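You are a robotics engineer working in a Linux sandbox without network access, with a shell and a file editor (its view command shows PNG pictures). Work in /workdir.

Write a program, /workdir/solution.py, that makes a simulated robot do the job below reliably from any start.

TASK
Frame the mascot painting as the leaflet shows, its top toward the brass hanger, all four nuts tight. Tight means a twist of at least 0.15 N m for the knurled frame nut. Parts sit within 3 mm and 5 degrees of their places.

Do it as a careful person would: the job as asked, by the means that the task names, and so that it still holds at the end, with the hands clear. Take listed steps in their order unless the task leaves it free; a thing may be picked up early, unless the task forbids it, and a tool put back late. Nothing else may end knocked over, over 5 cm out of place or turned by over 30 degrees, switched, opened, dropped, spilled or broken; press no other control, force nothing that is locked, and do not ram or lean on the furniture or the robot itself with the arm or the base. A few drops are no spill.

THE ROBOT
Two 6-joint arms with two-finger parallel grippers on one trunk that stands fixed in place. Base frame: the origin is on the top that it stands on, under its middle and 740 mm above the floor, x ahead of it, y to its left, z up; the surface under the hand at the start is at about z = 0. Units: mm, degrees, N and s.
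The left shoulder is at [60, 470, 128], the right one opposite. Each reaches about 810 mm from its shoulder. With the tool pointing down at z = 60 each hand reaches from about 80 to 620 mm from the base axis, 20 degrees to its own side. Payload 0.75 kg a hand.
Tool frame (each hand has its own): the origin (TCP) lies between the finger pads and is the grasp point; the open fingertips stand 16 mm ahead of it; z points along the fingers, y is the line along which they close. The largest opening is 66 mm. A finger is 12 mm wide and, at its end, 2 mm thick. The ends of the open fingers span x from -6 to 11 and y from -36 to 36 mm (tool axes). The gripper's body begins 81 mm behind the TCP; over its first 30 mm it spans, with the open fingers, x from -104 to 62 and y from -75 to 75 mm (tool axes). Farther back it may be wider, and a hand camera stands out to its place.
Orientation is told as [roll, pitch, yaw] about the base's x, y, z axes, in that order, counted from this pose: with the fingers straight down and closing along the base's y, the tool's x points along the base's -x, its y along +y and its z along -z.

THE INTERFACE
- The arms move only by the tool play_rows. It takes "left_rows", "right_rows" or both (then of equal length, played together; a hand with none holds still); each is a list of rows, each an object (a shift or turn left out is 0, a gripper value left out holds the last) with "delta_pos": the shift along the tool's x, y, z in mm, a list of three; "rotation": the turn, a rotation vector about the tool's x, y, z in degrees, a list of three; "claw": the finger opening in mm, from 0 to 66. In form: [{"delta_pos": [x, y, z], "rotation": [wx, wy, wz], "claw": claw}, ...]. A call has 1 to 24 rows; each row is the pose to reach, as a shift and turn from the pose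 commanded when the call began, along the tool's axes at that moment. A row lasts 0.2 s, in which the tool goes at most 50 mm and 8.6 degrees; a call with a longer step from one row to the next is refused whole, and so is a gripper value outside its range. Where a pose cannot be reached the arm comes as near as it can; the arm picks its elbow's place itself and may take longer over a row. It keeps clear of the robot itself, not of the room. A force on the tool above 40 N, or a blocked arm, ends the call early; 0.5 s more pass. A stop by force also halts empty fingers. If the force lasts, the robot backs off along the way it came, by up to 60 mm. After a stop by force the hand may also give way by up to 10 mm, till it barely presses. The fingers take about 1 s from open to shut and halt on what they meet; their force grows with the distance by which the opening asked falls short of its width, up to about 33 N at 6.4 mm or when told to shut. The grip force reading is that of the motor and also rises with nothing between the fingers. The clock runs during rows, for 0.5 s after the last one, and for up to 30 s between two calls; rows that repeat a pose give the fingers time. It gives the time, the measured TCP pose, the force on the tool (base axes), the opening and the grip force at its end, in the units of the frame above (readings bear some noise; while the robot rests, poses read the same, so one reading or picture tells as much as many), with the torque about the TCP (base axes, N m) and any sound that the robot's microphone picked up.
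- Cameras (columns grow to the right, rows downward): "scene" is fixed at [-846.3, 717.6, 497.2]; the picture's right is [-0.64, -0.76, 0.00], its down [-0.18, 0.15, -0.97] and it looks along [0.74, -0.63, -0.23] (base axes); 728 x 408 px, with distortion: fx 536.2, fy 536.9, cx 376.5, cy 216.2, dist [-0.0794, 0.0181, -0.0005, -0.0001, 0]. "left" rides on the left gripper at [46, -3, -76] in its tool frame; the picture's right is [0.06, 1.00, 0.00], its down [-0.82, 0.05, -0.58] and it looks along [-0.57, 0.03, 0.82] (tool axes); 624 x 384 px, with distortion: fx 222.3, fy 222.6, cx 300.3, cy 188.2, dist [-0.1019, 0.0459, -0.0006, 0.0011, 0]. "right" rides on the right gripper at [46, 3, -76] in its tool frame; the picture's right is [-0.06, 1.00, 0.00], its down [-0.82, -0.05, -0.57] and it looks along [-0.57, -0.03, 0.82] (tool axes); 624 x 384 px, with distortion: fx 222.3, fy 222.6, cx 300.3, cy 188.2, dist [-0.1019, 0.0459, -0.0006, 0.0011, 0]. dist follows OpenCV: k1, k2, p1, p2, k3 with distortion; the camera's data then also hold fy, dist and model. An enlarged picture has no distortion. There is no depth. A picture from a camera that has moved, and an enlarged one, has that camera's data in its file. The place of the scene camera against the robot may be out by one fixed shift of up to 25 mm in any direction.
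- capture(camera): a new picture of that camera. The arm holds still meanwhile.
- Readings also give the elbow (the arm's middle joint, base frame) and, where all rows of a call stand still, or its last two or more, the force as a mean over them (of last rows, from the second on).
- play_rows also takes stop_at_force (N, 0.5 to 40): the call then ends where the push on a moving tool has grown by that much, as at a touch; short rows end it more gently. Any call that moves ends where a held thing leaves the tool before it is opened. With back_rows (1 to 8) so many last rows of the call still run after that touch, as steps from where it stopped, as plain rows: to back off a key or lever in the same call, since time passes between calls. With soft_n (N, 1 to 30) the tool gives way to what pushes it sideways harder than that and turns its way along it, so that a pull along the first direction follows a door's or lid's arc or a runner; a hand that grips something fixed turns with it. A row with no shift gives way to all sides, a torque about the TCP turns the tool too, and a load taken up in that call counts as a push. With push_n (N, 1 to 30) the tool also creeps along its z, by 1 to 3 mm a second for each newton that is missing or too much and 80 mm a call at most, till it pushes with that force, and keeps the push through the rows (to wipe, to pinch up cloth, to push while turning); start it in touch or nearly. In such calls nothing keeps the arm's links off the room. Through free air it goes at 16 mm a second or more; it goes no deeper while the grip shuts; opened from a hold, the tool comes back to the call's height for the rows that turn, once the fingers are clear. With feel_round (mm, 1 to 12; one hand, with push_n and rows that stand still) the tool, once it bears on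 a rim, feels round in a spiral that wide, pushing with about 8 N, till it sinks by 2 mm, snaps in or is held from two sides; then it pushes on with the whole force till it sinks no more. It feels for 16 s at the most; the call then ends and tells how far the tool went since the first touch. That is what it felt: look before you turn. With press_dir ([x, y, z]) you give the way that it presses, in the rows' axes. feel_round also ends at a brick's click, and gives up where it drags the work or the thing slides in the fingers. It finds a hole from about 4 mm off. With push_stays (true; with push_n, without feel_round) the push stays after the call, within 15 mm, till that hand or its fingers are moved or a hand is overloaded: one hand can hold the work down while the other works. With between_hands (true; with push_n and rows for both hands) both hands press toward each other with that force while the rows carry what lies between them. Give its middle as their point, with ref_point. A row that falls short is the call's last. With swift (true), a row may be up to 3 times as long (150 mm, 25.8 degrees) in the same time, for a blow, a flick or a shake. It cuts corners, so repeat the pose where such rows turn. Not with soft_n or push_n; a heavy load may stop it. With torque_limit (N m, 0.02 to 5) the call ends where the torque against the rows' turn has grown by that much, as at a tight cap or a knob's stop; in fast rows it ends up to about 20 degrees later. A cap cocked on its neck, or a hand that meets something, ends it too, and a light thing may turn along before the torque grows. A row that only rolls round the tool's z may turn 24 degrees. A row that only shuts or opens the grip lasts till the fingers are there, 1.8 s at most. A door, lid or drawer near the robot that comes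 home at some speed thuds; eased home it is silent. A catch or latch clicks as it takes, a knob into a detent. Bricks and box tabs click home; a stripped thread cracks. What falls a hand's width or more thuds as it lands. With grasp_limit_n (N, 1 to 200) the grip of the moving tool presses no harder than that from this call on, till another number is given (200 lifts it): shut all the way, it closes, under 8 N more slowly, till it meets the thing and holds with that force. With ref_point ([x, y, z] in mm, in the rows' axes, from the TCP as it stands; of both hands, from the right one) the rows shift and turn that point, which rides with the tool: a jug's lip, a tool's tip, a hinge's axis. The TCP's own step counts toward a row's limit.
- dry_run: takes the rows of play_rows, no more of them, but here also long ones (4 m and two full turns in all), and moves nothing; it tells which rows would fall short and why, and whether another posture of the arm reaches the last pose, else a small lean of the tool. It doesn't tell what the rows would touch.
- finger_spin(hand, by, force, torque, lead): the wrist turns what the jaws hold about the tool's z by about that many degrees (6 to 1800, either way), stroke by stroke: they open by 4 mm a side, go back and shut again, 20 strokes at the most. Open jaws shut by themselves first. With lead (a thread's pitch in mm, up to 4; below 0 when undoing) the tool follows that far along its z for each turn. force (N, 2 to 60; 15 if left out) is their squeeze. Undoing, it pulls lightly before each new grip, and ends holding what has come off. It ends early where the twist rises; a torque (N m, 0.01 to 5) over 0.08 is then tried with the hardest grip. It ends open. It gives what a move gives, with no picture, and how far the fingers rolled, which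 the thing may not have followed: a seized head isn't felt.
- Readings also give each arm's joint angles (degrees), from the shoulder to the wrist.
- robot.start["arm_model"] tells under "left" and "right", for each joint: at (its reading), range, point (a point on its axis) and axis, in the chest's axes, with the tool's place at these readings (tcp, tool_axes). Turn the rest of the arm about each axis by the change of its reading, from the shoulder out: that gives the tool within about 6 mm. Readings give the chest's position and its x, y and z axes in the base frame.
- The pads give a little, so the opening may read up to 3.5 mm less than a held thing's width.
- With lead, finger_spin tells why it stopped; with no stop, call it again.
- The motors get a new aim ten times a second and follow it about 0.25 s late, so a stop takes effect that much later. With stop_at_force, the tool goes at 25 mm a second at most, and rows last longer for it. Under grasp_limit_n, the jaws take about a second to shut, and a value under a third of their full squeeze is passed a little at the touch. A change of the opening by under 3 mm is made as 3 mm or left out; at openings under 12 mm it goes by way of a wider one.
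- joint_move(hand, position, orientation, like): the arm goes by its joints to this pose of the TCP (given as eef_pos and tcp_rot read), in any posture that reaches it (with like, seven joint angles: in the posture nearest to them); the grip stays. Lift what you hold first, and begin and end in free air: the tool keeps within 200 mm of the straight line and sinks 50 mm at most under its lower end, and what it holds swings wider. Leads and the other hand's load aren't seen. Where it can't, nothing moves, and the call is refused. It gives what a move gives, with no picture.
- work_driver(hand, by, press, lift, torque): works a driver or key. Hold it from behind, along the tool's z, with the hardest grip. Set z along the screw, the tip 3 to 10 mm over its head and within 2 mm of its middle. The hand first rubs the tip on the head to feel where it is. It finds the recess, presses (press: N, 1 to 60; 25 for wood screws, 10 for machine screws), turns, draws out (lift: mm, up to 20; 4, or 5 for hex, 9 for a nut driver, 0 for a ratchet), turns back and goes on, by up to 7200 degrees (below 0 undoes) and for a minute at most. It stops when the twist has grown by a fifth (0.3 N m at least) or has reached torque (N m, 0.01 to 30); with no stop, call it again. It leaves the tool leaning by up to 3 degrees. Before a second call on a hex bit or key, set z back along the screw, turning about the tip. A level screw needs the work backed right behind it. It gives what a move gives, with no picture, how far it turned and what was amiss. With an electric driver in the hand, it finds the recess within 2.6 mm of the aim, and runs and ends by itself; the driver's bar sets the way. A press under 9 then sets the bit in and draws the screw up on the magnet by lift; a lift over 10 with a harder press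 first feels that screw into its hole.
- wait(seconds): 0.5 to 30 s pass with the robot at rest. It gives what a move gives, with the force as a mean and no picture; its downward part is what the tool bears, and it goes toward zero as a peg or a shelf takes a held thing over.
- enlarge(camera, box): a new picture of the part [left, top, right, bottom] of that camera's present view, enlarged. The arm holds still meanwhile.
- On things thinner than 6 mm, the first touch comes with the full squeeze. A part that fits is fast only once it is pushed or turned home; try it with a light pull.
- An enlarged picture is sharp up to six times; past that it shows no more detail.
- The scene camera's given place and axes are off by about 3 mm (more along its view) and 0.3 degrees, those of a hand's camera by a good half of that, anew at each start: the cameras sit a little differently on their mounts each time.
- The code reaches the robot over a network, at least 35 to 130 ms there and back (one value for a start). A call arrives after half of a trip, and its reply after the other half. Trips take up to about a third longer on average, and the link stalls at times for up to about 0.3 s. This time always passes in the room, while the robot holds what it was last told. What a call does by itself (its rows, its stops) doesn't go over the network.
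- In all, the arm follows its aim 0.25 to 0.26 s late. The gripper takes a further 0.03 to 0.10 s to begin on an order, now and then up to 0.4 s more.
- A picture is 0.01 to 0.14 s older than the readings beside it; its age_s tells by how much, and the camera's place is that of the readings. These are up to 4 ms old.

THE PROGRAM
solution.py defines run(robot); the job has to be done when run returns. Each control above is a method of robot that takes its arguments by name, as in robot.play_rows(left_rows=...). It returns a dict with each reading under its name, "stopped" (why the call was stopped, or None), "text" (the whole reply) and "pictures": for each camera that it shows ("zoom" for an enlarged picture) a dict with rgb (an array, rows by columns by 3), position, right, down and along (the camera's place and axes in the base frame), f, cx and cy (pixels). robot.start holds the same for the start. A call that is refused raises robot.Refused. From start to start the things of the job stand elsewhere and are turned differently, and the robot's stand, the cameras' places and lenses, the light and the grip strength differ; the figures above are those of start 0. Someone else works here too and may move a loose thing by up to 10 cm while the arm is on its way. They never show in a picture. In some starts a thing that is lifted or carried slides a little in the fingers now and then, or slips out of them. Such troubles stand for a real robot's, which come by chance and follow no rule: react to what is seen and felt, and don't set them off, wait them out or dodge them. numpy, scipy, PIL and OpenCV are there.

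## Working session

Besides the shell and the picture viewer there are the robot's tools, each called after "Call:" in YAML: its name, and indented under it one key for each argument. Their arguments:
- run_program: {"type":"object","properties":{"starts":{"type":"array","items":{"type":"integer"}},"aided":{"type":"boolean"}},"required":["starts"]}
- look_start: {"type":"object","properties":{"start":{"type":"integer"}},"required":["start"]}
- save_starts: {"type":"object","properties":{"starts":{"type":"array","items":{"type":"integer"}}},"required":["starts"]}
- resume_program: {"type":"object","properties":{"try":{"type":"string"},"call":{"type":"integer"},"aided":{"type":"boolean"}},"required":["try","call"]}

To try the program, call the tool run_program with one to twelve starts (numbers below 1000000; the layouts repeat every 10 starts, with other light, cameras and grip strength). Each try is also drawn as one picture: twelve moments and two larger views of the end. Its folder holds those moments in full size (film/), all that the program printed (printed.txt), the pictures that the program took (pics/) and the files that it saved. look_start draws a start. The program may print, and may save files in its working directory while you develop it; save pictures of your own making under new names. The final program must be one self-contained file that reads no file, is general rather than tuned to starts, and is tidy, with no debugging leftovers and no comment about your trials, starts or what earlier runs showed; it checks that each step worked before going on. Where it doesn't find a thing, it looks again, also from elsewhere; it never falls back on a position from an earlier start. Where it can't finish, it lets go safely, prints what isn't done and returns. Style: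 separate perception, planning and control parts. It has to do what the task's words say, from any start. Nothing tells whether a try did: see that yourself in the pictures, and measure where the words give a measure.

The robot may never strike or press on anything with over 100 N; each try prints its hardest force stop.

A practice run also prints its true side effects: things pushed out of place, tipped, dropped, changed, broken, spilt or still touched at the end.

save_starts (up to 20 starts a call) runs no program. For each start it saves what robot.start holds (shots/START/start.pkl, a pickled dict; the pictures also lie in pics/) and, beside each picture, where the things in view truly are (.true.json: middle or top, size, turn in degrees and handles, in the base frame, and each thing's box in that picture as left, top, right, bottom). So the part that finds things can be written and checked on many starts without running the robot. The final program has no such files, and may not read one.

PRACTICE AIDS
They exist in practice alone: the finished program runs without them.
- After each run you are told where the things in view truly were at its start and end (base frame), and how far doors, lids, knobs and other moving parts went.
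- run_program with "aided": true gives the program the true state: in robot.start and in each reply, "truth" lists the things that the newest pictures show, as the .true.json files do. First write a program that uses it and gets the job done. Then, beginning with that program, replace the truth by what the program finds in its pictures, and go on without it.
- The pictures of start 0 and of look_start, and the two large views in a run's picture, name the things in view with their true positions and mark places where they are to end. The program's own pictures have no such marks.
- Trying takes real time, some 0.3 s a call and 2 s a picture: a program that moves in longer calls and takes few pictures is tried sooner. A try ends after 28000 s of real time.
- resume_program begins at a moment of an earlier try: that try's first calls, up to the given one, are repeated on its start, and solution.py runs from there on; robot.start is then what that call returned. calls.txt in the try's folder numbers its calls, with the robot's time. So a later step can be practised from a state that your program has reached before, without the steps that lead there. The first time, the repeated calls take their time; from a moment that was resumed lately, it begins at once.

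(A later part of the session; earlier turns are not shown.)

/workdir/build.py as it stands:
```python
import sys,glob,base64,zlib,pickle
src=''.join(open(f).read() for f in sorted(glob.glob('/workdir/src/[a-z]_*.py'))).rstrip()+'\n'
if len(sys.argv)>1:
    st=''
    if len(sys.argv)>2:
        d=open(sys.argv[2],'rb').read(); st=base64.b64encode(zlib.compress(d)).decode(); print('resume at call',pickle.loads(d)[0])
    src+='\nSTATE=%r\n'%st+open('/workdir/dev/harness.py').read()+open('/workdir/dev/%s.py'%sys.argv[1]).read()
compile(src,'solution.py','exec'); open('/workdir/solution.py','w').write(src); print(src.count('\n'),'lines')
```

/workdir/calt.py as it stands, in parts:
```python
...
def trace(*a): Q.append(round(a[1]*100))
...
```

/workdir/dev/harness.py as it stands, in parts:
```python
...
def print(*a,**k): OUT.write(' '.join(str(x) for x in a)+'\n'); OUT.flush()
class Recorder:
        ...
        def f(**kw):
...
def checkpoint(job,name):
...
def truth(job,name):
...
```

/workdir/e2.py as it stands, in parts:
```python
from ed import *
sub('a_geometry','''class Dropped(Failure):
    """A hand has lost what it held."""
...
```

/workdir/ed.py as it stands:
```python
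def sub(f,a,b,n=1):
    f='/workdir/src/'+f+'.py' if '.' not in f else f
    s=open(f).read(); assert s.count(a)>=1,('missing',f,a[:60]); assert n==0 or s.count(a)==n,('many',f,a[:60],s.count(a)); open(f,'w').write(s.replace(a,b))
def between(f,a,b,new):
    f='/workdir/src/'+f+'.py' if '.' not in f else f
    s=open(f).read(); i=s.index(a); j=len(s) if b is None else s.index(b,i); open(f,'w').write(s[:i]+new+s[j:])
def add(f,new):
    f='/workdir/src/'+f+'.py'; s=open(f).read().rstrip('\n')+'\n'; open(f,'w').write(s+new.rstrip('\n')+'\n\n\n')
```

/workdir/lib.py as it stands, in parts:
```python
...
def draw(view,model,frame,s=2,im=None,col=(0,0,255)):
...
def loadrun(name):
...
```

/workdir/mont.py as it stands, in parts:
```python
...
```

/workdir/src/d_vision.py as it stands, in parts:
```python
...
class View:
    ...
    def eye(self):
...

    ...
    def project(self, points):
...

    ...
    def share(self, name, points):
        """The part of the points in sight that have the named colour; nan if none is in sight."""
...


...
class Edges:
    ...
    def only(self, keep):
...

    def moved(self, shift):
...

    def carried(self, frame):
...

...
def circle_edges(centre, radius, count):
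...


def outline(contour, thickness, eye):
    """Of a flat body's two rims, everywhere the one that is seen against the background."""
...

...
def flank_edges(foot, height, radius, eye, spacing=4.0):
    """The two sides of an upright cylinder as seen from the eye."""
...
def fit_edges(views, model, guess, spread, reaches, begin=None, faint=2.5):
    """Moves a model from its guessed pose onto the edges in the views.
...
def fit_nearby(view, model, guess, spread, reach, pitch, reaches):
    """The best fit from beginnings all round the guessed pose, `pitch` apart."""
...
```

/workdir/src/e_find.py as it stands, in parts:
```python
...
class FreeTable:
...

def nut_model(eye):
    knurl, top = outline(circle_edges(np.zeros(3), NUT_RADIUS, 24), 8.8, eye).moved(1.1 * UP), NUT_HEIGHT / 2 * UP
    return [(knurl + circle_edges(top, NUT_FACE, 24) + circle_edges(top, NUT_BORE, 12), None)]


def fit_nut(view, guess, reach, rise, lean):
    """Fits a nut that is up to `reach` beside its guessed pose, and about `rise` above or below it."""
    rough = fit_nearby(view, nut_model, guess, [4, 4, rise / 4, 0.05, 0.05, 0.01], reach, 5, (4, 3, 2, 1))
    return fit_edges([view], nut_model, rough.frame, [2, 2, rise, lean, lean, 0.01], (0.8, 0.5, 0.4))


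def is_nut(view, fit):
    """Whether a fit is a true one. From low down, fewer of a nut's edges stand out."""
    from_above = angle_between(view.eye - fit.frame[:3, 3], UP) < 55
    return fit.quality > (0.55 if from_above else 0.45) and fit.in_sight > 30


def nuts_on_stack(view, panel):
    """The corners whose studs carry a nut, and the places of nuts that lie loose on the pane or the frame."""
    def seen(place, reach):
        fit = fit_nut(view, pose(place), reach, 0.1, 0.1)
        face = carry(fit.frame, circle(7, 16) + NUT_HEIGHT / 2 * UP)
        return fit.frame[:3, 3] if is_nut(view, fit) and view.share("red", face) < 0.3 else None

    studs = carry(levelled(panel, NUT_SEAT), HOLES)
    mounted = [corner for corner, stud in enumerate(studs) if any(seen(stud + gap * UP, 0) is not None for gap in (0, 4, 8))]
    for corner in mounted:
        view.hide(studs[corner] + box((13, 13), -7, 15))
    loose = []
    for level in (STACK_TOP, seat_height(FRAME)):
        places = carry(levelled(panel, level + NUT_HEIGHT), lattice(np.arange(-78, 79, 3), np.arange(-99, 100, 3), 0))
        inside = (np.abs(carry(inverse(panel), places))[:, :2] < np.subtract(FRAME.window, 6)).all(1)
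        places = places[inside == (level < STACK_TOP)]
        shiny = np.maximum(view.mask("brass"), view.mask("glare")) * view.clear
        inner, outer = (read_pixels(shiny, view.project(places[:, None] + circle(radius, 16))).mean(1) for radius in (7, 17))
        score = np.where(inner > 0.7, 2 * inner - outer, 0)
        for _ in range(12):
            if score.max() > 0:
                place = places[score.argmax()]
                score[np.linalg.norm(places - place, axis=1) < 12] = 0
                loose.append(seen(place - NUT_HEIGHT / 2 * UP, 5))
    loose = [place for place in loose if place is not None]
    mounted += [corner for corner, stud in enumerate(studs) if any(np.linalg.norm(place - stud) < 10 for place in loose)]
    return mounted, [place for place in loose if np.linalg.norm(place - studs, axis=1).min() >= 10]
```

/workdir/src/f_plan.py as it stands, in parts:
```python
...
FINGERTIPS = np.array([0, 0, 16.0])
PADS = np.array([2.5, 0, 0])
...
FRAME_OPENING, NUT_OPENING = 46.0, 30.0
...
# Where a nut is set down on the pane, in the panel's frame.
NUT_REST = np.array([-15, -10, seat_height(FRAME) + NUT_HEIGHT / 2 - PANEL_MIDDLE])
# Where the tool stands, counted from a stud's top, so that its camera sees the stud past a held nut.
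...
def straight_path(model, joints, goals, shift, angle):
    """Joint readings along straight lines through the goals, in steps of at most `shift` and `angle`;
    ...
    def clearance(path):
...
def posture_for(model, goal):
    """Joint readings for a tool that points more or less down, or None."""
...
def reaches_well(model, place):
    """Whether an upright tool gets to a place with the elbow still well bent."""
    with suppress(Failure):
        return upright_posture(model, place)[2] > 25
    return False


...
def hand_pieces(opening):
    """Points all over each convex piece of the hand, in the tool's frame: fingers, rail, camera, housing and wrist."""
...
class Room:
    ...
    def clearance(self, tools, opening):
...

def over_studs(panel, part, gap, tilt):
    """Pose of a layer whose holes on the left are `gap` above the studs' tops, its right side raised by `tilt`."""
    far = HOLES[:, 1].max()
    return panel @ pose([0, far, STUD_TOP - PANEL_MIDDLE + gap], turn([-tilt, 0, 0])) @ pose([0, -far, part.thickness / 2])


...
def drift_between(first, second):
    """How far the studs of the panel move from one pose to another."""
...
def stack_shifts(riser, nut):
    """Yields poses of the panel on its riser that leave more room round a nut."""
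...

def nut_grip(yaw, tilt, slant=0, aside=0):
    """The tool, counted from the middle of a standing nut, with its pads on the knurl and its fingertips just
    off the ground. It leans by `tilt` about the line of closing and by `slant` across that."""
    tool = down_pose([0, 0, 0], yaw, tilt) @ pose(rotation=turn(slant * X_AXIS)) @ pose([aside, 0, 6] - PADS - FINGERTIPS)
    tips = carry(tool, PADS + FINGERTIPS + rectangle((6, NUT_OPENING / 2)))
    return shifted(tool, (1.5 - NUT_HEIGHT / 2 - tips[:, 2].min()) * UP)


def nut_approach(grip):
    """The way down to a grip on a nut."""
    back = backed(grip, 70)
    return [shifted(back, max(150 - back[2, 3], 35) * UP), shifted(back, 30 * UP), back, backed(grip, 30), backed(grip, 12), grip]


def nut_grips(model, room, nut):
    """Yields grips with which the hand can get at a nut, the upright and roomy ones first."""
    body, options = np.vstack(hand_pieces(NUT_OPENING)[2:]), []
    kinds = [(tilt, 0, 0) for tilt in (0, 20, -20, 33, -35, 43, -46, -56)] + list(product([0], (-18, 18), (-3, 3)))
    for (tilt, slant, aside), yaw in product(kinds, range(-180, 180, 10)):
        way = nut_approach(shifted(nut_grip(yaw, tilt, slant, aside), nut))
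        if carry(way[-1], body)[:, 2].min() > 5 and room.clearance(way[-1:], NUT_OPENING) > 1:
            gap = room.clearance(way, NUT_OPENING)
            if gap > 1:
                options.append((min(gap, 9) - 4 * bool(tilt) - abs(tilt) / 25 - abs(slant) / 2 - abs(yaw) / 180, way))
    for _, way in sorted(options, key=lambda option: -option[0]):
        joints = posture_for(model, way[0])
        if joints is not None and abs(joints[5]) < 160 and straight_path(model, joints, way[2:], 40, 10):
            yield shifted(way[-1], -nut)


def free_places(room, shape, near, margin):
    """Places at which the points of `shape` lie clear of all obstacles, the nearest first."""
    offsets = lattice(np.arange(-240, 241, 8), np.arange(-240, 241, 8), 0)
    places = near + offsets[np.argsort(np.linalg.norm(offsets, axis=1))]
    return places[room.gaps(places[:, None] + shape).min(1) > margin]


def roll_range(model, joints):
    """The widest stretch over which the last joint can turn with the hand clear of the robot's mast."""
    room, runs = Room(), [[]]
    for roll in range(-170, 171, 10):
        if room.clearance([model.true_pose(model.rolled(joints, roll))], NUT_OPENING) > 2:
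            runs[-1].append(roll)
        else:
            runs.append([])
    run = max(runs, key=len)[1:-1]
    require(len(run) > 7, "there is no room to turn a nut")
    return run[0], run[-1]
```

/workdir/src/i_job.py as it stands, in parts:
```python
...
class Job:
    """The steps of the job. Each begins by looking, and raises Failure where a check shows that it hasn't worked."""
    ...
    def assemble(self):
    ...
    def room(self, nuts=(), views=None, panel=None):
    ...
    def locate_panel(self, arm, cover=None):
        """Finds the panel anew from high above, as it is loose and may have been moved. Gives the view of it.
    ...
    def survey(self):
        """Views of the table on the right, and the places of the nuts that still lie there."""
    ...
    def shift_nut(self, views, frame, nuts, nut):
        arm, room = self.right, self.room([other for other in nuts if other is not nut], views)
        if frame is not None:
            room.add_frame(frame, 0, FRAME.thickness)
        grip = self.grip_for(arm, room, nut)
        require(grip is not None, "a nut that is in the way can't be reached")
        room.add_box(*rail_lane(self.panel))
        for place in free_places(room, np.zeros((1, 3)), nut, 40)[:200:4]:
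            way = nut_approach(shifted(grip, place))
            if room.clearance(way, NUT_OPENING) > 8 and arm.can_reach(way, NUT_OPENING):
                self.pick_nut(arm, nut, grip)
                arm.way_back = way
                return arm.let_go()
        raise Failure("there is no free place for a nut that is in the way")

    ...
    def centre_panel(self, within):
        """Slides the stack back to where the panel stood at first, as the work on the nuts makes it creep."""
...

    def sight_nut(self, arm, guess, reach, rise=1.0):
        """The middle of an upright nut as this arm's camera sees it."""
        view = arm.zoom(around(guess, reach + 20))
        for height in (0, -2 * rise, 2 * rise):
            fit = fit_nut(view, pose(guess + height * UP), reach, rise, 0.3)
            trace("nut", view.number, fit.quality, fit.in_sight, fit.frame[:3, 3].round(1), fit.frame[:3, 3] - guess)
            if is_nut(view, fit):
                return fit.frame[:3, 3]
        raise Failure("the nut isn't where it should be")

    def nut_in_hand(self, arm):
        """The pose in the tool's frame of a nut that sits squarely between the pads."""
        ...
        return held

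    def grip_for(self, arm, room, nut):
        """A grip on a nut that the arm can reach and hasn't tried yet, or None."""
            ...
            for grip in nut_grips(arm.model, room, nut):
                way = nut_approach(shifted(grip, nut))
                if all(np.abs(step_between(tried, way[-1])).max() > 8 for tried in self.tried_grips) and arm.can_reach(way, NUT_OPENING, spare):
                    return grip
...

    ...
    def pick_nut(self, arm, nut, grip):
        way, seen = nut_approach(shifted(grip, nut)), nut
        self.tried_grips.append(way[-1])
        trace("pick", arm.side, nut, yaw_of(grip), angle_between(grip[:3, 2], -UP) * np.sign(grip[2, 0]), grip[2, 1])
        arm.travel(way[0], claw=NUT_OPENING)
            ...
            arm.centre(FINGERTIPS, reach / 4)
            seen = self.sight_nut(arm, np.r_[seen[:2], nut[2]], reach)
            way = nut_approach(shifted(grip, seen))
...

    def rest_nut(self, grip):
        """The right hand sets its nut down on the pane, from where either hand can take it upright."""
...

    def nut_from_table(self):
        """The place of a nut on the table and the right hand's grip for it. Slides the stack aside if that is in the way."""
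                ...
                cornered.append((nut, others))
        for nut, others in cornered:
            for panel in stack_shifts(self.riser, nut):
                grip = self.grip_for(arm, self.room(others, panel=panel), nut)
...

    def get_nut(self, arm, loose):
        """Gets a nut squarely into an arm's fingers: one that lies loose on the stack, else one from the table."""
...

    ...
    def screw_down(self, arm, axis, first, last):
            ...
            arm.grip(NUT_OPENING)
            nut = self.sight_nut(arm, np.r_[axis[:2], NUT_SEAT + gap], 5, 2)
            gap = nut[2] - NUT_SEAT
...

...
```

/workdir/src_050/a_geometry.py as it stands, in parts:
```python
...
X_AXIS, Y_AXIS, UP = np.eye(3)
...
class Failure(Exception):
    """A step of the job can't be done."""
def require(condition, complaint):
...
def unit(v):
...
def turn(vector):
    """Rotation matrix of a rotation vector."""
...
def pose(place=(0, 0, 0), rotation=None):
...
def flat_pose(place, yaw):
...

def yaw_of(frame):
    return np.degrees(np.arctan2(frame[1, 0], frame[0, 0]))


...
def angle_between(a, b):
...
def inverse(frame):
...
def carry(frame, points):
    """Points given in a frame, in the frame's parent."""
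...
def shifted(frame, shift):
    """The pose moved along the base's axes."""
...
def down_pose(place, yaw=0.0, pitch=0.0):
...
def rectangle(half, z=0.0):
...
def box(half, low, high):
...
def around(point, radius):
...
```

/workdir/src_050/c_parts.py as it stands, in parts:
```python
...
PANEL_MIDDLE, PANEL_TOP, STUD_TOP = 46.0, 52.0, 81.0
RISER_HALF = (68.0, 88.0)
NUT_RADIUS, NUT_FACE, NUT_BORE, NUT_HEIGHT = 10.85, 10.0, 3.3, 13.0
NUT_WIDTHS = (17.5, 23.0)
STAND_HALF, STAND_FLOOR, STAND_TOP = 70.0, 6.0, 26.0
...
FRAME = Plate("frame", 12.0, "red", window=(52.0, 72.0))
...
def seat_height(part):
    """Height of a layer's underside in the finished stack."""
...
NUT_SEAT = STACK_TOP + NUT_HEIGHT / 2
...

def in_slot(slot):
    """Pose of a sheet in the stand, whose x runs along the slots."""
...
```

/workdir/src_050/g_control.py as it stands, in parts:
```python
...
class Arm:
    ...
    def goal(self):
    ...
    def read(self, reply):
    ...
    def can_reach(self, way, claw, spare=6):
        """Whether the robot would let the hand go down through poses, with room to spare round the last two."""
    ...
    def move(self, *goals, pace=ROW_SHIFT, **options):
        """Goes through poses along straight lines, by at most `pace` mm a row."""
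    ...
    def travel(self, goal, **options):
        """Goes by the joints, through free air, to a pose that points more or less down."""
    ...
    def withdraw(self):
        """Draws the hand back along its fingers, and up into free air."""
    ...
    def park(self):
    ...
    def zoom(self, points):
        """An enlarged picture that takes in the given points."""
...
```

```bash
cd /workdir && python3 - <<'E'
exec(open('ed.py').read())
sub('a_geometry','''def yaw_of(frame):
    return np.degrees(np.arctan2(frame[1, 0], frame[0, 0]))
''','''def heading(vector):
    return np.degrees(np.arctan2(vector[1], vector[0]))


def yaw_of(frame):
    return heading(frame[:3, 0])
''')
sub('c_parts','''NUT_RADIUS, NUT_FACE, NUT_BORE, NUT_HEIGHT = 10.85, 10.0, 3.3, 13.0
''','''NUT_RADIUS, NUT_FACE, NUT_FOOT, NUT_BORE, NUT_HEIGHT = 10.85, 10.0, 7.4, 3.3, 13.0
''')
sub('c_parts','''def in_slot(slot):''','''def resting_height(nut):
    """How high the middle of a nut is above the ground that it rests on."""
    rings = np.array([[NUT_FACE, NUT_HEIGHT / 2], [NUT_RADIUS, 0], [NUT_FOOT, -NUT_HEIGHT / 2]])
    return np.max(rings @ [np.linalg.norm(nut[:2, 2]), -nut[2, 2]])


def is_upright(nut):
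    return nut[2, 2] > 0.95


def in_slot(slot):''')
between('e_find','def nut_model','def fit_nut','''def nut_model(eye):
    knurl = outline(circle_edges(np.zeros(3), NUT_RADIUS, 24), 8.8, eye).moved(1.1 * UP)
    end = np.sign(eye[2]) * NUT_HEIGHT / 2 * UP
    edges = knurl + circle_edges(end, NUT_FACE if eye[2] > 0 else NUT_FOOT, 24) + circle_edges(end, NUT_BORE, 12)
    return [(edges + flank_edges(-3.3 * UP, 8.8, NUT_RADIUS, eye, 2) if abs(unit(eye)[2]) < 0.5 else edges, None)]


''')
sub('e_find','''    from_above = angle_between(view.eye - fit.frame[:3, 3], UP) < 55
    return fit.quality > (0.55 if from_above else 0.45) and fit.in_sight > 30
''','''    from_above = angle_between(view.eye - fit.frame[:3, 3], UP) < 55
    return fit.quality > (0.55 if from_above else 0.45) and fit.in_sight > 30


def fit_resting_nut(view, place, reach):
    """Fits a nut near a place on the ground: standing, or else on its head, its rim or its bevel."""
    def fit(tilt, yaw):
        nut = pose(place, turn(yaw * UP) @ turn(tilt * Y_AXIS))
        return fit_nut(view, shifted(nut, resting_height(nut) * UP), reach, 0.1, 0.1)

    standing = fit(0, 0)
    if standing.quality > 0.75:
        return standing
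    fallen = max((fit(*way) for way in [(180, 0), *product((47, 90), range(0, 360, 30))]), key=lambda option: option.quality)
    return fallen if fallen.quality > standing.quality + 0.1 else standing
''')
between('e_find','def fit_nut(','def is_nut','''def fit_nut(view, guess, reach, rise, lean):
    """Fits a nut that is up to `reach` beside its guessed pose, and about `rise` above or below it."""
    attitude, swing = pose(rotation=guess[:3, :3]), 0.01 + 10 * (abs(guess[2, 2]) < 0.9)

    def model(eye):
        return [(nut_edges(eye @ guess[:3, :3]).carried(attitude), None)]

    rough = fit_nearby(view, model, pose(guess[:3, 3]), [4, 4, rise / 4, 0.05, 0.05, swing], reach, 5, (4, 3, 2, 1))
    fit = fit_edges([view], model, rough.frame, [2, 2, rise, lean, lean, swing], (0.8, 0.5, 0.4))
    fit.frame = fit.frame @ attitude
    return fit


''')
sub('e_find','def nut_model(eye)','def nut_edges(eye)')
sub('e_find','''    return [(edges + flank_edges(-3.3 * UP, 8.8, NUT_RADIUS, eye, 2) if abs(unit(eye)[2]) < 0.5 else edges, None)]''','''    return edges + flank_edges(-3.3 * UP, 8.8, NUT_RADIUS, eye, 2) if abs(unit(eye)[2]) < 0.5 else edges''')
sub('e_find','return mounted, [place for place in loose if','return mounted, [pose(place) for place in loose if')
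sub('f_plan','NUT_REST = np.array([-15, -10, seat_height(FRAME) + NUT_HEIGHT / 2 - PANEL_MIDDLE])','NUT_REST = np.array([-15, -10, seat_height(FRAME) - PANEL_MIDDLE])')
between('f_plan','def nut_grip(','def nut_approach','''def fingertip_level(tool):
    return carry(tool, PADS + FINGERTIPS + rectangle((6, NUT_OPENING / 2)))[:, 2].min()


def nut_grip(yaw, tilt, slant=0, aside=0, height=NUT_HEIGHT / 2):
    """The tool, counted from the middle of a nut that is `height` above the ground, with its pads on the knurl and its
    fingertips off the ground. It leans by `tilt` about the line of closing and by `slant` across that."""
    tool = down_pose([0, 0, 0], yaw, tilt) @ pose(rotation=turn(slant * X_AXIS)) @ pose([aside, 0, 6] - PADS - FINGERTIPS)
    return shifted(tool, max(1.5 - height - fingertip_level(tool), 0) * UP)


def righting(nut, grip):
    """The turn about the line of closing that brings a fallen nut upright, or from its head onto its rim,
    as a rotation vector. It is nought where the hand would have to lean too far."""
    for sign in (1, -1):
        vector = sign * min(angle_between(nut[:3, 2], UP), 90) * grip[:3, 1]
        if (turn(vector) @ nut[:3, 2])[2] > nut[2, 2] + 0.25 and angle_between(turn(vector) @ grip[:3, 2], -UP) < 50:
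            return vector
    return np.zeros(3)


''')
between('f_plan','def nut_grips(','def free_places','''def nut_grips(model, room, nut):
    """Yields grips with which the hand can get at a nut: first those that can right it, and the upright and roomy ones."""
    body, options, place = np.vstack(hand_pieces(NUT_OPENING)[2:]), [], nut[:3, 3]
    kinds = [(tilt, 0, 0) for tilt in (0, 20, -20, 33, -35, 43, -46, -56)] + list(product([0], (-18, 18), (-3, 3)))
    yaws = range(-180, 180, 10) if abs(nut[2, 2]) > 0.9 else (heading(nut[:3, 2]), heading(-nut[:3, 2]))
    for (tilt, slant, aside), yaw in product(kinds, yaws):
        way = nut_approach(shifted(nut_grip(yaw, tilt, slant, aside, resting_height(nut)), place))
        if carry(way[-1], body)[:, 2].min() > 5 and room.clearance(way[-1:], NUT_OPENING) > 1:
            gap = room.clearance(way, NUT_OPENING)
            if gap > 1:
                merit = 12 * righting(nut, way[-1]).any() + min(gap, 9)
                options.append((merit - 4 * bool(tilt) - abs(tilt) / 25 - abs(slant) / 2 - abs(yaw) / 180, way))
    for _, way in sorted(options, key=lambda option: -option[0]):
        joints = posture_for(model, way[0])
        if joints is not None and abs(joints[5]) < 160 and straight_path(model, joints, way[2:], 40, 10):
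            yield shifted(way[-1], -place)


def nut_rests(model, place, nut, grip):
    """Yields poses of a held nut and of the tool for setting it down at a place, as upright as the grip lets it be,
    with the hand on its arm's side."""
    righted = pose(rotation=turn(righting(nut, grip)))
    nut, grip = righted @ pose(rotation=nut[:3, :3]), righted @ grip
    lean = grip[:3, 2] if grip[2, 2] > -0.99 else -grip[:3, 0]
    height = max(resting_height(nut) - 1, -fingertip_level(grip))
    for aside in (0, 20, -20, 40):
        spot = flat_pose(place + height * UP, (aside - 90) * np.sign(model.points[0, 1]) - heading(lean))
        joints = posture_for(model, spot @ grip)
        if joints is not None and abs(joints[5]) < 170:
            yield spot @ nut, spot @ grip


''')
sub('i_job','''        grip = self.grip_for(arm, room, nut)
        require(grip is not None, "a nut that is in''','''        grip = self.grip_for(arm, room, pose(nut))
        require(grip is not None, "a nut that is in''')
sub('i_job','''                self.pick_nut(arm, nut, grip)
                arm.way_back = way''','''                self.pick_nut(arm, pose(nut), grip)
                arm.way_back = way''')
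between('i_job','    def sight_nut','    def nut_in_hand','''    def sight_nut(self, arm, guess, reach, rise=1.0):
        """The middle of a nut as this arm's camera sees it; `guess` is about its pose."""
        view = arm.zoom(around(guess[:3, 3], reach + 20))
        for height in (0, -2 * rise, 2 * rise):
            fit = fit_nut(view, shifted(guess, height * UP), reach, rise, 0.3)
            trace("nut", view.number, fit.quality, fit.in_sight, fit.frame[:3, 3].round(1), (fit.frame - guess)[:3, 3], fit.frame[:3, 2])
            if is_nut(view, fit):
                return fit.frame[:3, 3]
        raise Failure("the nut isn't where it should be")

''')
sub('i_job','''                way = nut_approach(shifted(grip, nut))
''','''                way = nut_approach(shifted(grip, nut[:3, 3]))
''')
sub('i_job','''        way, seen = nut_approach(shifted(grip, nut)), nut
''','''        way, seen = nut_approach(shifted(grip, nut[:3, 3])), nut[:3, 3]
''')
sub('i_job','trace("pick", arm.side, nut,','trace("pick", arm.side, nut[:3, 3], nut[:3, 2],')
sub('i_job','seen = self.sight_nut(arm, np.r_[seen[:2], nut[2]], reach)','seen = self.sight_nut(arm, pose(np.r_[seen[:2], nut[2, 3]], nut[:3, :3]), reach)')
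sub('i_job','self.sight_nut(arm, np.r_[axis[:2], NUT_SEAT + gap], 5, 2)','self.sight_nut(arm, pose(np.r_[axis[:2], NUT_SEAT + gap]), 5, 2)')
between('i_job','    def rest_nut','    def nut_from_table','''    def rest_nut(self, arm, nut, grip):
        """Sets a nut down on the pane, where both hands have room to take it anew. Gives its pose in the panel's frame."""
        for nut, tool in nut_rests(arm.model, carry(self.panel, NUT_REST), nut, grip):
            trace("rest", arm.side, nut[:3, 2], tool[:3, 2])
            arm.travel(shifted(tool, 90 * UP))
            arm.move(shifted(tool, 16 * UP), pace=20)
            arm.move(tool, pace=3)
            arm.grip(NUT_OPENING + 4)
            arm.move(shifted(tool, 110 * UP), pace=20)
            return inverse(self.panel) @ nut
        raise Failure("the pane is out of reach")

''')
between('i_job','''            with suppress(Failure):
                nut = np.r_[self.sight_nut(arm, guess''','        for nut, others in cornered','''            view = arm.zoom(around(guess, 30))
            fit = fit_resting_nut(view, guess * [1, 1, 0], 10)
            trace("resting", view.number, fit.quality, fit.frame[:3, 3], fit.frame[:3, 2])
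            if is_nut(view, fit):
                grip = self.grip_for(arm, self.room(others), fit.frame)
                if grip is not None:
                    return fit.frame, grip
                cornered.append((fit.frame, others))
''')
sub('i_job','stack_shifts(self.riser, nut):','stack_shifts(self.riser, nut[:3, 3]):')
between('i_job','    def get_nut','    def over_stud','''    def hand_for(self, arm, nut):
        """A hand and its grip for a nut on the stack: that of the given arm, unless only the other can reach or right it."""
        options = []
        for hand in (arm, arm.partner):
            hand.partner.park()
            grip = self.grip_for(hand, self.room(), nut)
            if grip is not None:
                if is_upright(nut) or righting(nut, grip).any():
                    return hand, grip
                options.append((hand, grip))
        return options[0] if options else (arm, None)

    def get_nut(self, arm, loose):
        """Gets a nut squarely into an arm's fingers: one that lies loose on the stack, else one from the table."""
        if loose:
            nut, (hand, grip) = loose[0], self.hand_for(arm, loose[0])
        else:
            hand, (nut, grip) = self.right, self.nut_from_table()
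        for _ in range(6):
            require(grip is not None, "a nut lies where the hand can't get at it")
            hand.partner.park()
            self.pick_nut(hand, nut, grip)
            shifted_aside = drift_between(self.panel, self.riser) > 15
            if hand is arm and is_upright(nut) and angle_between(grip[:3, 2], -UP) < 5 and not shifted_aside:
                return
            resting = self.rest_nut(hand, nut, grip)
            if shifted_aside:
                self.centre_panel(10)
            nut, self.tried_grips = self.panel @ resting, []
            hand, grip = self.hand_for(arm, nut)
        raise Failure("a nut can't be stood upright")

''')
E
cat > dev/x12.py <<'E'
def nuts(job): return [(t[0],t[2]) for t in truth(job,'nut')]
def experiment(job):
    A=job.right
    # leave the four nuts on the table in odd attitudes
    for k,(tilt,to,h) in enumerate(((0,-47,10),(43,-47,11),(43,-47,11),(-46,50,60))):
        views,found=job.survey(); print('found',np.array(found).round())
        for g in found[:4]:
            A.travel(down_pose([np.clip(g[0]-30,10,270),A.goal[1,3],330]))
            v=A.zoom(around(g,30)); f=fit_resting_nut(v,g*[1,1,0],10); print('resting',v.number,round(f.quality,2),f.frame[:3,3],f.frame[:3,2],nuts(job))
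            if is_upright(f.frame) and g[0]<150: break
        nut=f.frame; room=job.room([o for o in found[:4] if o is not g])
        for grip in nut_grips(A.model,room,nut):
            if abs(angle_between(grip[:3,2],-UP)*np.sign(grip[2,0])-tilt)<2 and abs(grip[2,1])<.01 and A.can_reach(nut_approach(shifted(grip,nut[:3,3])),30): break
        job.pick_nut(A,nut,grip)
        tool=shifted(nut_grip(60 if to<0 else -100,to,0,0,20),[190+70*(k%2),-250-70*(k//2),h])
        A.travel(shifted(tool,130*UP)); A.move(shifted(tool,15*UP),pace=20); A.move(tool,pace=3); A.grip(34); A.move(shifted(tool,150*UP),pace=20)
    views,found=job.survey(); print('found',np.array(found).round())
    for g in found[:4]:
      for dx,y in ((-30,-260),(-80,-200),(30,-330)):
        A.travel(down_pose([g[0]+dx,y,330]))
        v=A.zoom(around(g,30)); f=fit_resting_nut(v,g*[1,1,0],10); print('resting',v.number,round(f.quality,2),f.frame[:3,3],f.frame[:3,2],nuts(job))
    A.park(); checkpoint(job,'fallen')
E
python3 build.py x12 runs/050_start121/ck_framed.pkl
```

```text
resume at call 269
2337 lines
```

Call:
resume_program:
  try: "050_start121"
  call: 269
  aided: true

```text
start 121: the program ran to its end; ended at 459 s after 21 calls; force stops 0; side effects: pf nut0 is still touched; picture: runs/052_start121/film.png
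truly, at the start (base frame, mm): mascot painting middle [158.0, 199.0, 86.0], turned 6.0 degrees; cream window mount middle [148.0, 294.0, 86.0], turned 6.0 degrees; clear acrylic pane middle [153.0, 246.0, 86.0], turned 6.0 degrees; red picture frame middle [226.0, -225.0, 6.0], turned -84.0 degrees; knurled frame nut middle [82.0, -130.0, 7.0], turned -73.0 degrees; knurled frame nut middle [-6.0, -217.0, 7.0], turned -60.0 degrees; knurled frame nut middle [17.0, -325.0, 7.0], turned -55.0 degrees; slotted sheet stand middle [153.0, 245.0, 13.0], turned -84.0 degrees; frame back panel middle [174.0, 50.0, 61.0], turned -90.0 degrees
truly, at the end (base frame, mm): mascot painting middle [161.0, 48.0, 54.0], turned -89.0 degrees; cream window mount middle [161.0, 48.0, 56.0], turned -89.0 degrees; clear acrylic pane middle [161.0, 48.0, 59.0], turned -89.0 degrees; red picture frame middle [161.0, 49.0, 67.0], turned -89.0 degrees; knurled frame nut middle [189.0, -247.0, 132.0], turned 168.0 degrees; knurled frame nut middle [82.0, -130.0, 7.0], turned -73.0 degrees; knurled frame nut middle [-6.0, -217.0, 7.0], turned -60.0 degrees; knurled frame nut middle [17.0, -325.0, 7.0], turned -55.0 degrees; frame back panel middle [175.0, 49.0, 61.0], turned -89.0 degrees; slotted sheet stand middle [153.0, 248.0, 13.0], turned -84.0 degrees; leaflet middle [466.0, -65.0, 133.0], turned -81.0 degrees
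```

```bash
cd /workdir && d=$(ls -d runs/* | tail -1); echo $d; grep -av "^nut\|^at nut" $d/out.txt | tr -s ' ' | sed 's/\.0\b//g' | cut -c1-170 | tail -48
```

```text
runs/052_start121
found [[ 50. -56. 6.]
 [ -2. -220. 6.]
 [ 84. -132. 6.]
 [ 22. -326. 6.]]
resting 3 0.92 [ 50.55 -55.96 6.5 ] [-0. -0. 1.] [([50, -55, 7], 0), ([82, -130, 7], 0), ([-6, -217, 7], 0), ([17, -325, 7], 0)]
pick right [ 50.55 -55.96 6.5 ] [-0. -0. 1.] -30 0 -0.31
Traceback (most recent call last):
 File "solution.py", line 2312, in run
 experiment(job)
 ~~~~~~~~~~^^^^^
 File "solution.py", line 2331, in experiment
 A.travel(shifted(tool,130*UP)); A.move(shifted(tool,15*UP),pace=20); A.move(tool,pace=3); A.grip(34); A.move(shifted(tool,150*UP),pace=20)
 ~~~~~~^^^^^^^^^^^^^^^^^^^^^^^^^^^^^
 File "solution.py", line 1499, in move
 raise Failure(f"the {self.side} arm can't reach {np.round(goals[-1][:3, 3])}")
<run_path>.Failure: the right arm can't reach [ 187. -255. 34.]

END t 459.1 calls 290 views 6 cpu 3
```

```bash
cd /workdir && cat > dev/x12.py <<'E'
def nuts(job,g): return [(t[0],t[2]) for t in truth(job,'nut') if np.linalg.norm(t[0]-g)<20]
def experiment(job):
    A=job.right
    views,found=job.survey(); found=found[:4]; G=sorted(found,key=lambda g:g[1])[:3]
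    for k,(g,(tilts,by)) in enumerate(zip(G,(((0,),-47),((43,-46),90),((43,-46),112)))):
        nut=pose(g); room=job.room([o for o in found if o is not g])
        for grip in nut_grips(A.model,room,nut):
            t=angle_between(grip[:3,2],-UP)*np.sign(grip[2,0])
            if min(abs(t-x) for x in tilts)<2 and abs(grip[2,1])<.01 and A.can_reach(nut_approach(shifted(grip,g)),30): break
        job.pick_nut(A,nut,grip); to=t+by if by<0 else t-np.sign(t)*by
        for yaw in range(-180,180,10):
            tool=shifted(nut_grip(yaw,to,0,0,20),[(200,260,230)[k],(-220,-270,-350)[k],11 if k<2 else 45])
            q=[posture_for(A.model,shifted(tool,h*UP)) for h in (0,130)]
            if all(x is not None and abs(x[5])<150 for x in q) and job.room().clearance([tool],34)>10 and straight_path(A.model,q[1],[tool],20,6): break
        A.travel(shifted(tool,130*UP)); A.move(shifted(tool,15*UP),pace=20); A.move(tool,pace=3); A.grip(34); A.move(shifted(tool,130*UP),pace=20)
    views,found=job.survey(); print('found',np.array(found).round().tolist())
    for g in found[:4]:
      for dx,y in ((-30,-260),(-80,-200),(30,-330)):
        A.travel(down_pose([g[0]+dx,y,330]))
        v=A.zoom(around(g,30)); f=fit_resting_nut(v,g*[1,1,0],10); print('resting',v.number,round(f.quality,2),f.frame[:3,3],f.frame[:3,2],nuts(job,g))
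    A.park(); job.tried_grips=[]; checkpoint(job,'fallen')
E
python3 build.py x12 runs/050_start121/ck_framed.pkl; cat > o.sh <<'E'
d=$(ls -d runs/${1:-[0-9]}* | tail -1); echo $d; grep -av "${X:-^nut\|^at nut\|^locate\|^dab\|^stroke}" $d/out.txt | tr -s ' ' | sed 's/\.0\b//g' | cut -c1-${W:-150} | tail -${N:-40}
E
```

```text
resume at call 269
2336 lines
```

Call:
resume_program:
  try: "050_start121"
  call: 269
  aided: true

```text
start 121: the program ran to its end; ended at 609 s after 99 calls; force stops 0; side effects: none; picture: runs/053_start121/film.png
truly, at the start (base frame, mm): mascot painting middle [158.0, 199.0, 86.0], turned 6.0 degrees; cream window mount middle [148.0, 294.0, 86.0], turned 6.0 degrees; clear acrylic pane middle [153.0, 246.0, 86.0], turned 6.0 degrees; red picture frame middle [226.0, -225.0, 6.0], turned -84.0 degrees; knurled frame nut middle [82.0, -130.0, 7.0], turned -73.0 degrees; knurled frame nut middle [-6.0, -217.0, 7.0], turned -60.0 degrees; knurled frame nut middle [17.0, -325.0, 7.0], turned -55.0 degrees; slotted sheet stand middle [153.0, 245.0, 13.0], turned -84.0 degrees; frame back panel middle [174.0, 50.0, 61.0], turned -90.0 degrees
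truly, at the end (base frame, mm): mascot painting middle [161.0, 48.0, 54.0], turned -89.0 degrees; cream window mount middle [161.0, 48.0, 56.0], turned -89.0 degrees; clear acrylic pane middle [161.0, 48.0, 59.0], turned -89.0 degrees; red picture frame middle [161.0, 49.0, 67.0], turned -89.0 degrees; knurled frame nut middle [50.0, -55.0, 7.0], turned -91.0 degrees; knurled frame nut middle [205.0, -346.0, 7.0], turned 99.0 degrees; knurled frame nut middle [258.0, -272.0, 10.0], turned -141.0 degrees; knurled frame nut middle [197.0, -222.0, 10.0], turned 171.0 degrees; slotted sheet stand middle [153.0, 248.0, 13.0], turned -84.0 degrees; frame back panel middle [175.0, 49.0, 61.0], turned -89.0 degrees
```

```bash
cd /workdir && sh o.sh
```

```text
runs/053_start121
pick right [ 22. -328. 6.5] [0. 0. 1.] -80 0 0
pick right [ -2. -220. 6.5] [0. 0. 1.] 180 43 0
pick right [ 84. -132. 6.5] [0. 0. 1.] 170 43 0
found [[50, -58, 6], [210, -346, 6], [198, -220, 6], [260, -270, 6]]
resting 12 0.9 [ 50.8 -55.76 6.51] [-0. -0. 1.] [([50, -55, 7], 0)]
resting 13 0.88 [ 50.82 -55.94 6.51] [-0. -0. 1.] [([50, -55, 7], 0)]
resting 14 0.75 [ 50.29 -56.15 6.5 ] [0. 0. 1.] [([50, -55, 7], 0)]
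resting 15 0.87 [ 209.27 -344.72 6.52] [-0. 0. 1.] [([205, -346, 7], 0)]
resting 16 0.87 [ 210.16 -345.12 6.51] [-0. 0. 1.] [([205, -346, 7], 0)]
resting 17 0.9 [ 208.78 -344.27 6.52] [-0. 0. 1.] [([205, -346, 7], 0)]
resting 18 0.7 [ 199.58 -220.93 9.84] [-0.56 0.47 0.68] [([197, -222, 10], 47)]
resting 19 0.78 [ 199.99 -221.07 9.85] [-0.56 0.47 0.68] [([197, -222, 10], 47)]
resting 20 0.63 [ 199.04 -220.54 9.84] [-0.56 0.47 0.68] [([197, -222, 10], 47)]
resting 21 0.57 [ 261.5 -270.18 10.85] [-0.65 0.76 -0. ] [([258, -272, 10], 90)]
resting 22 0.5 [ 261.48 -270.52 10.85] [-0.64 0.76 -0. ] [([258, -272, 10], 90)]
resting 23 0.6 [ 261.68 -274.62 10.85] [ 0.58 0.81 -0. ] [([258, -272, 10], 90)]
CHECKPOINT fallen call 368 t 608.5 views 24
END t 608.5 calls 368 views 24 cpu 51
```

```bash
cd /workdir && cat > fn1.py <<'E'
exec(open('lib.py').read())
V=loadrun('053')[2]; W=loadrun('050_start117')[2]; ims=[]
for v,g in [(V[i],[199,-221,0]) for i in (18,19,20)]+[(V[i],[260,-270,0]) for i in (21,22,23)]+[(W[i],[-24,-302,0]) for i in (228,234)]:
    t=time.time(); f=fit_resting_nut(v,np.array(g,float),10); print(round(f.quality,2),f.frame[:3,3],f.frame[:3,2],round(time.time()-t,1))
    im=draw(v,lambda e:[(nut_edges(e),None)],f.frame,2); c=(v.project(f.frame[:3,3])*2).astype(int); ims.append(im[c[1]-170:c[1]+170,c[0]-170:c[0]+170])
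cv2.imwrite('t.png',np.vstack([np.hstack(ims[:4]),np.hstack(ims[4:])]))
E
python3 fn1.py >/dev/null
```

```text
(no output)
```

View /workdir/t.png

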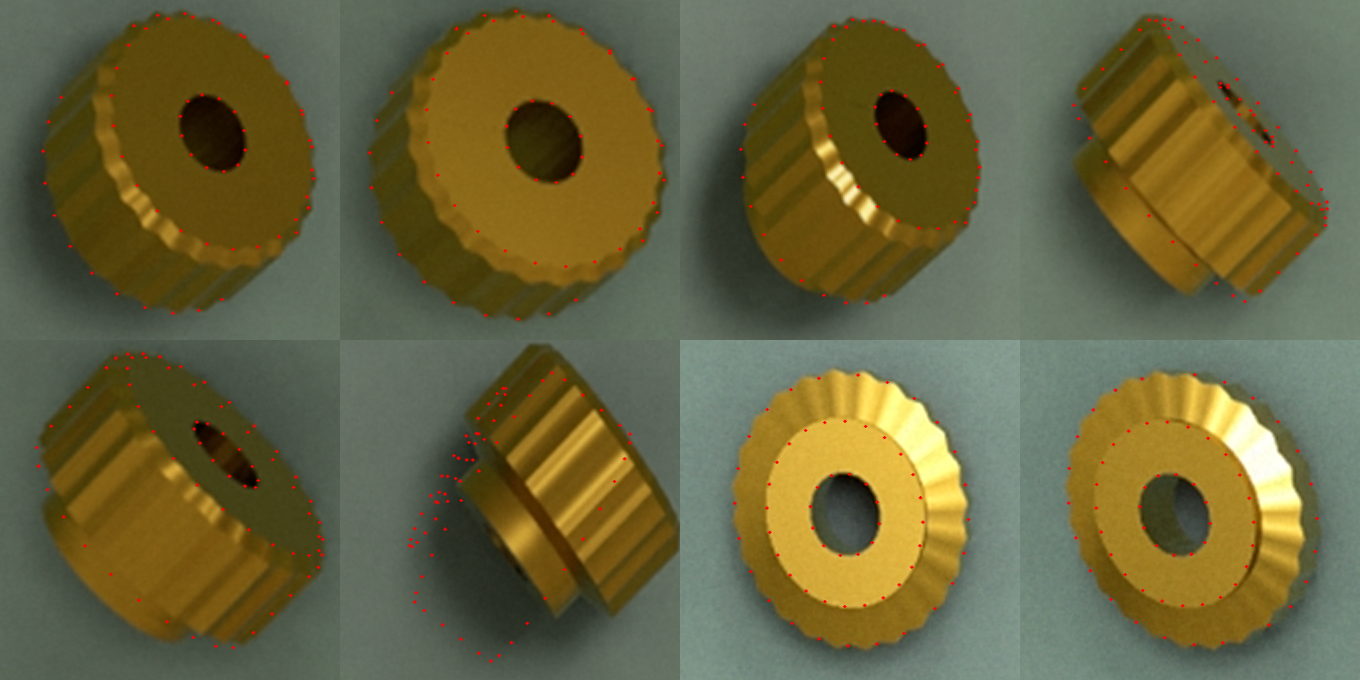

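```bash
cd /workdir && python3 - <<'E'
exec(open('ed.py').read())
between('e_find','def nut_edges','def fit_nut(','''def nut_edges(eye):
    top, foot = NUT_HEIGHT / 2 * UP, -NUT_HEIGHT / 2 * UP
    knurl = outline(circle_edges(np.zeros(3), NUT_RADIUS, 24), 8.8, eye).moved(1.1 * UP)
    face, collar = circle_edges(top, NUT_FACE, 24), circle_edges(foot, NUT_FOOT, 24)
    if abs(unit(eye)[2]) > 0.4:
        return knurl + (face if eye[2] > 0 else collar) + circle_edges(top * np.sign(eye[2]), NUT_BORE, 12)
    rings = face + collar + circle_edges(-2.8 * UP, NUT_RADIUS, 24)
    return (rings.only(rings.out @ unit(eye) > 0.4) + flank_edges(-2.8 * UP, 8.3, NUT_RADIUS, eye, 2)
            + flank_edges(foot, 2, NUT_FOOT, eye))


''')
sub('e_find','''    standing = fit(0, 0)
    if standing.quality > 0.75:
        return standing
    fallen = max((fit(*way) for way in [(180, 0), *product((47, 90), range(0, 360, 30))]), key=lambda option: option.quality)
    return fallen if fallen.quality > standing.quality + 0.1 else standing
''','''    def merit(option):
        return option.quality + 0.5 * np.nan_to_num(view.share("brass", carry(option.frame, box((6, 6), -3, 5))))

    standing = fit(0, 0)
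    if standing.quality > 0.75:
        return standing
    fallen = max((fit(*way) for way in [(180, 0), *product((47, 90), range(0, 360, 30))]), key=merit)
    return fallen if fallen.quality > standing.quality + 0.1 else standing
''')
E
python3 fn1.py
```

```text
0.7 [ 199.58 -220.93    9.84] [-0.56  0.47  0.68] 4.5
0.78 [ 199.99 -221.07    9.85] [-0.56  0.47  0.68] 4.9
0.63 [ 199.04 -220.54    9.84] [-0.56  0.47  0.68] 4.7
0.62 [ 261.67 -270.06   10.85] [-0.65  0.76 -0.  ] 4.5
0.65 [ 261.14 -270.77   10.85] [-0.63  0.77 -0.  ] 4.4
0.7 [ 261.02 -269.88   10.86] [-0.64  0.77 -0.  ] 4.1
0.75 [ -23.33 -300.87    6.51] [ 0. -0. -1.] 4.2
0.65 [ -22.47 -301.04    6.51] [-0.  0. -1.] 4.1
```

```bash
cd /workdir && cat > dev/x13.py <<'E'
def experiment(job):
    rest=Job.rest_nut
    def rest_nut(self,arm,nut,grip):
        r=rest(self,arm,nut,grip); arm.withdraw(); self.left.park(); p=self.panel
        v=self.locate_panel(self.right); self.panel=p; print('RESTED',v.number,(p@r)[:3,3],(p@r)[:3,2],[(t[0],t[2]) for t in truth(self,'nut') if 50<t[0][2]<76]); return r
    Job.rest_nut=rest_nut
    job.assemble(); print('DONE')
E
python3 build.py x13 runs/050_start117/ck_tight3.pkl
```

```text
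resume at call 757
2329 lines
```

Call:
resume_program:
  try: "050_start117"
  call: 757
  aided: true

```text
start 117: the program ran to its end; ended at 1358 s after 113 calls; force stops 0; side effects: none; picture: runs/054_start117/film.png
truly, at the start (base frame, mm): mascot painting middle [160.0, 207.0, 86.0], turned 31.0 degrees; cream window mount middle [111.0, 290.0, 86.0], turned 31.0 degrees; clear acrylic pane middle [135.0, 248.0, 86.0], turned 31.0 degrees; red picture frame middle [206.0, -265.0, 6.0], turned -93.0 degrees; knurled frame nut middle [80.0, -226.0, 7.0], turned -93.0 degrees; knurled frame nut middle [87.0, -294.0, 7.0], turned -60.0 degrees; knurled frame nut middle [-8.0, -341.0, 7.0], turned -111.0 degrees; leaflet middle [435.0, -65.0, 133.0], turned -84.0 degrees; frame back panel middle [174.0, -50.0, 61.0], turned -90.0 degrees; slotted sheet stand middle [136.0, 247.0, 13.0], turned -59.0 degrees
truly, at the end (base frame, mm): mascot painting middle [162.0, -52.0, 53.0], turned -90.0 degrees; cream window mount middle [162.0, -52.0, 56.0], turned -90.0 degrees; clear acrylic pane middle [162.0, -51.0, 59.0], turned -90.0 degrees; red picture frame middle [162.0, -51.0, 66.0], turned -90.0 degrees; knurled frame nut middle [96.0, 34.0, 79.0], turned 85.0 degrees; knurled frame nut middle [97.0, -138.0, 79.0], turned 112.0 degrees; knurled frame nut middle [229.0, -137.0, 79.0], turned 108.0 degrees; knurled frame nut middle [148.0, -58.0, 71.0], turned 179.0 degrees; frame back panel middle [177.0, -52.0, 61.0], turned -90.0 degrees; slotted sheet stand middle [136.0, 248.0, 13.0], turned -59.0 degrees; leaflet middle [435.0, -65.0, 133.0], turned -84.0 degrees
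```

```bash
cd /workdir && X='^locate\|^dab\|^stroke\|^at nut' N=400 sh o.sh | head -40; python3 build.py x13 runs/053_start121/ck_fallen.pkl
```

```text
runs/054_start117
on stack [0, 1, 3] [] [[96, 34, 79], [97, -138, 79], [229, -137, 79]]
resting 5 0.77 [ -23.17 -300.77 6.51] [ 0. -0. -1.]
pick right [ -23.17 -300.77 6.51] [ 0. -0. -1.] -160 43 0
nut 6 0.8 60 [ -23.5 -301.3 8.2] [-0.34 -0.51 1.67] [-0. -0. -1.]
nut 7 0.8 60 [ -23.4 -301.3 8.2] [0.1 0. 1.7] [-0. -0. -1.]
rest right [ 0. 1. -0.] [ 0. 0.73 -0.68]
RESTED 9 [149.86 -64.71 70.35] [ 0. 1. -0.] [([148, -58, 71], 90)]
pick left [149.86 -64.71 70.35] [ 0. 1. -0.] -90.02 43 0
nut 10 0.62 60 [148.9 -61. 70.8] [-1. 3.74 0.41] [0.01 1. 0. ]
nut 11 0.4 60 [148.4 -66.2 69.2] [-0.47 -5.2 -1.15] [ 0. 1. -0.]
nut 11 0.4 60 [148.5 -67. 66.9] [-0.35 -6.08 -3.48] [ 0.01 1. -0. ]
nut 11 0.43 60 [149.6 -64.5 72.6] [ 0.72 -3.57 2.26] [ 0.07 1. -0. ]
RETRY fasten the nut isn't where it should be
on stack [0, 1, 3] [] [[96, 34, 79], [97, -138, 79], [229, -137, 79], [148, -58, 71]]
RETRY fasten a nut is out of sight
on stack [0, 1, 3] [] [[96, 34, 79], [97, -138, 79], [229, -137, 79], [148, -58, 71]]
RETRY fasten a nut is out of sight
on stack [0, 1, 3] [] [[96, 34, 79], [97, -138, 79], [229, -137, 79], [148, -58, 71]]
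RETRY fasten a nut is out of sight
on stack [0, 1, 3] [] [[96, 34, 79], [97, -138, 79], [229, -137, 79], [148, -58, 71]]
RETRY fasten a nut is out of sight
on stack [0, 1, 3] [array([[ 1. , 0. , 0. , 148.38],
 [ 0. , 1. , 0. , -53.73],
 [ 0. , 0. , 1. , 67. ],
 [ 0. , 0. , 0. , 1. ]])] [[96, 34, 79], [97, -138, 79], [229, -137, 79], [148, -58, 71]]
pick right [148.38 -53.73 67. ] [0. 0. 1.] 180 0 0
nut 34 0.38 60 [152.8 -65. 67.1] [ 4.41 -11.29 0.11] [ 0. -0. 1.]
nut 34 0.37 60 [153.5 -65. 64.7] [ 5.09 -11.26 -2.34] [-0. -0. 1.]
nut 34 0.4 60 [152.3 -64.9 69. ] [ 3.95 -11.18 1.97] [0. 0. 1.]
RETRY fasten the nut isn't where it should be
on stack [0, 1, 3] [] [[96, 34, 79], [97, -138, 79], [229, -137, 79], [148, -58, 71]]
RETRY fasten a nut is out of sight
on stack [0, 1, 3] [] [[96, 34, 79], [97, -138, 79], [229, -137, 79], [148, -58, 71]]
RETRY fasten a nut is out of sight
Traceback (most recent call last):
 File "solution.py", line 2319, in run
 experiment(job)
 ~~~~~~~~~~^^^^^
 File "solution.py", line 2329, in experiment
resume at call 368
2329 lines
```

Call:
resume_program:
  try: "053_start121"
  call: 368
  aided: true

```text
start 121: the program ran to its end; ended at 1590 s after 620 calls; force stops 0; side effects: none; picture: runs/055_start121/film.png
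truly, at the start (base frame, mm): mascot painting middle [158.0, 199.0, 86.0], turned 6.0 degrees; cream window mount middle [148.0, 294.0, 86.0], turned 6.0 degrees; clear acrylic pane middle [153.0, 246.0, 86.0], turned 6.0 degrees; red picture frame middle [226.0, -225.0, 6.0], turned -84.0 degrees; knurled frame nut middle [82.0, -130.0, 7.0], turned -73.0 degrees; knurled frame nut middle [-6.0, -217.0, 7.0], turned -60.0 degrees; knurled frame nut middle [17.0, -325.0, 7.0], turned -55.0 degrees; slotted sheet stand middle [153.0, 245.0, 13.0], turned -84.0 degrees; frame back panel middle [174.0, 50.0, 61.0], turned -90.0 degrees
truly, at the end (base frame, mm): mascot painting middle [158.0, 49.0, 53.0], turned -90.0 degrees; cream window mount middle [158.0, 49.0, 56.0], turned -90.0 degrees; clear acrylic pane middle [159.0, 49.0, 59.0], turned -90.0 degrees; red picture frame middle [159.0, 50.0, 66.0], turned -90.0 degrees; knurled frame nut middle [92.0, -36.0, 79.0], turned -12.0 degrees; knurled frame nut middle [225.0, 135.0, 79.0], turned -49.0 degrees; knurled frame nut middle [93.0, 136.0, 79.0], turned -92.0 degrees; knurled frame nut middle [224.0, -37.0, 79.0], turned -37.0 degrees; frame back panel middle [172.0, 49.0, 61.0], turned -90.0 degrees; leaflet middle [466.0, -65.0, 133.0], turned -81.0 degrees; slotted sheet stand middle [153.0, 248.0, 13.0], turned -84.0 degrees
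```

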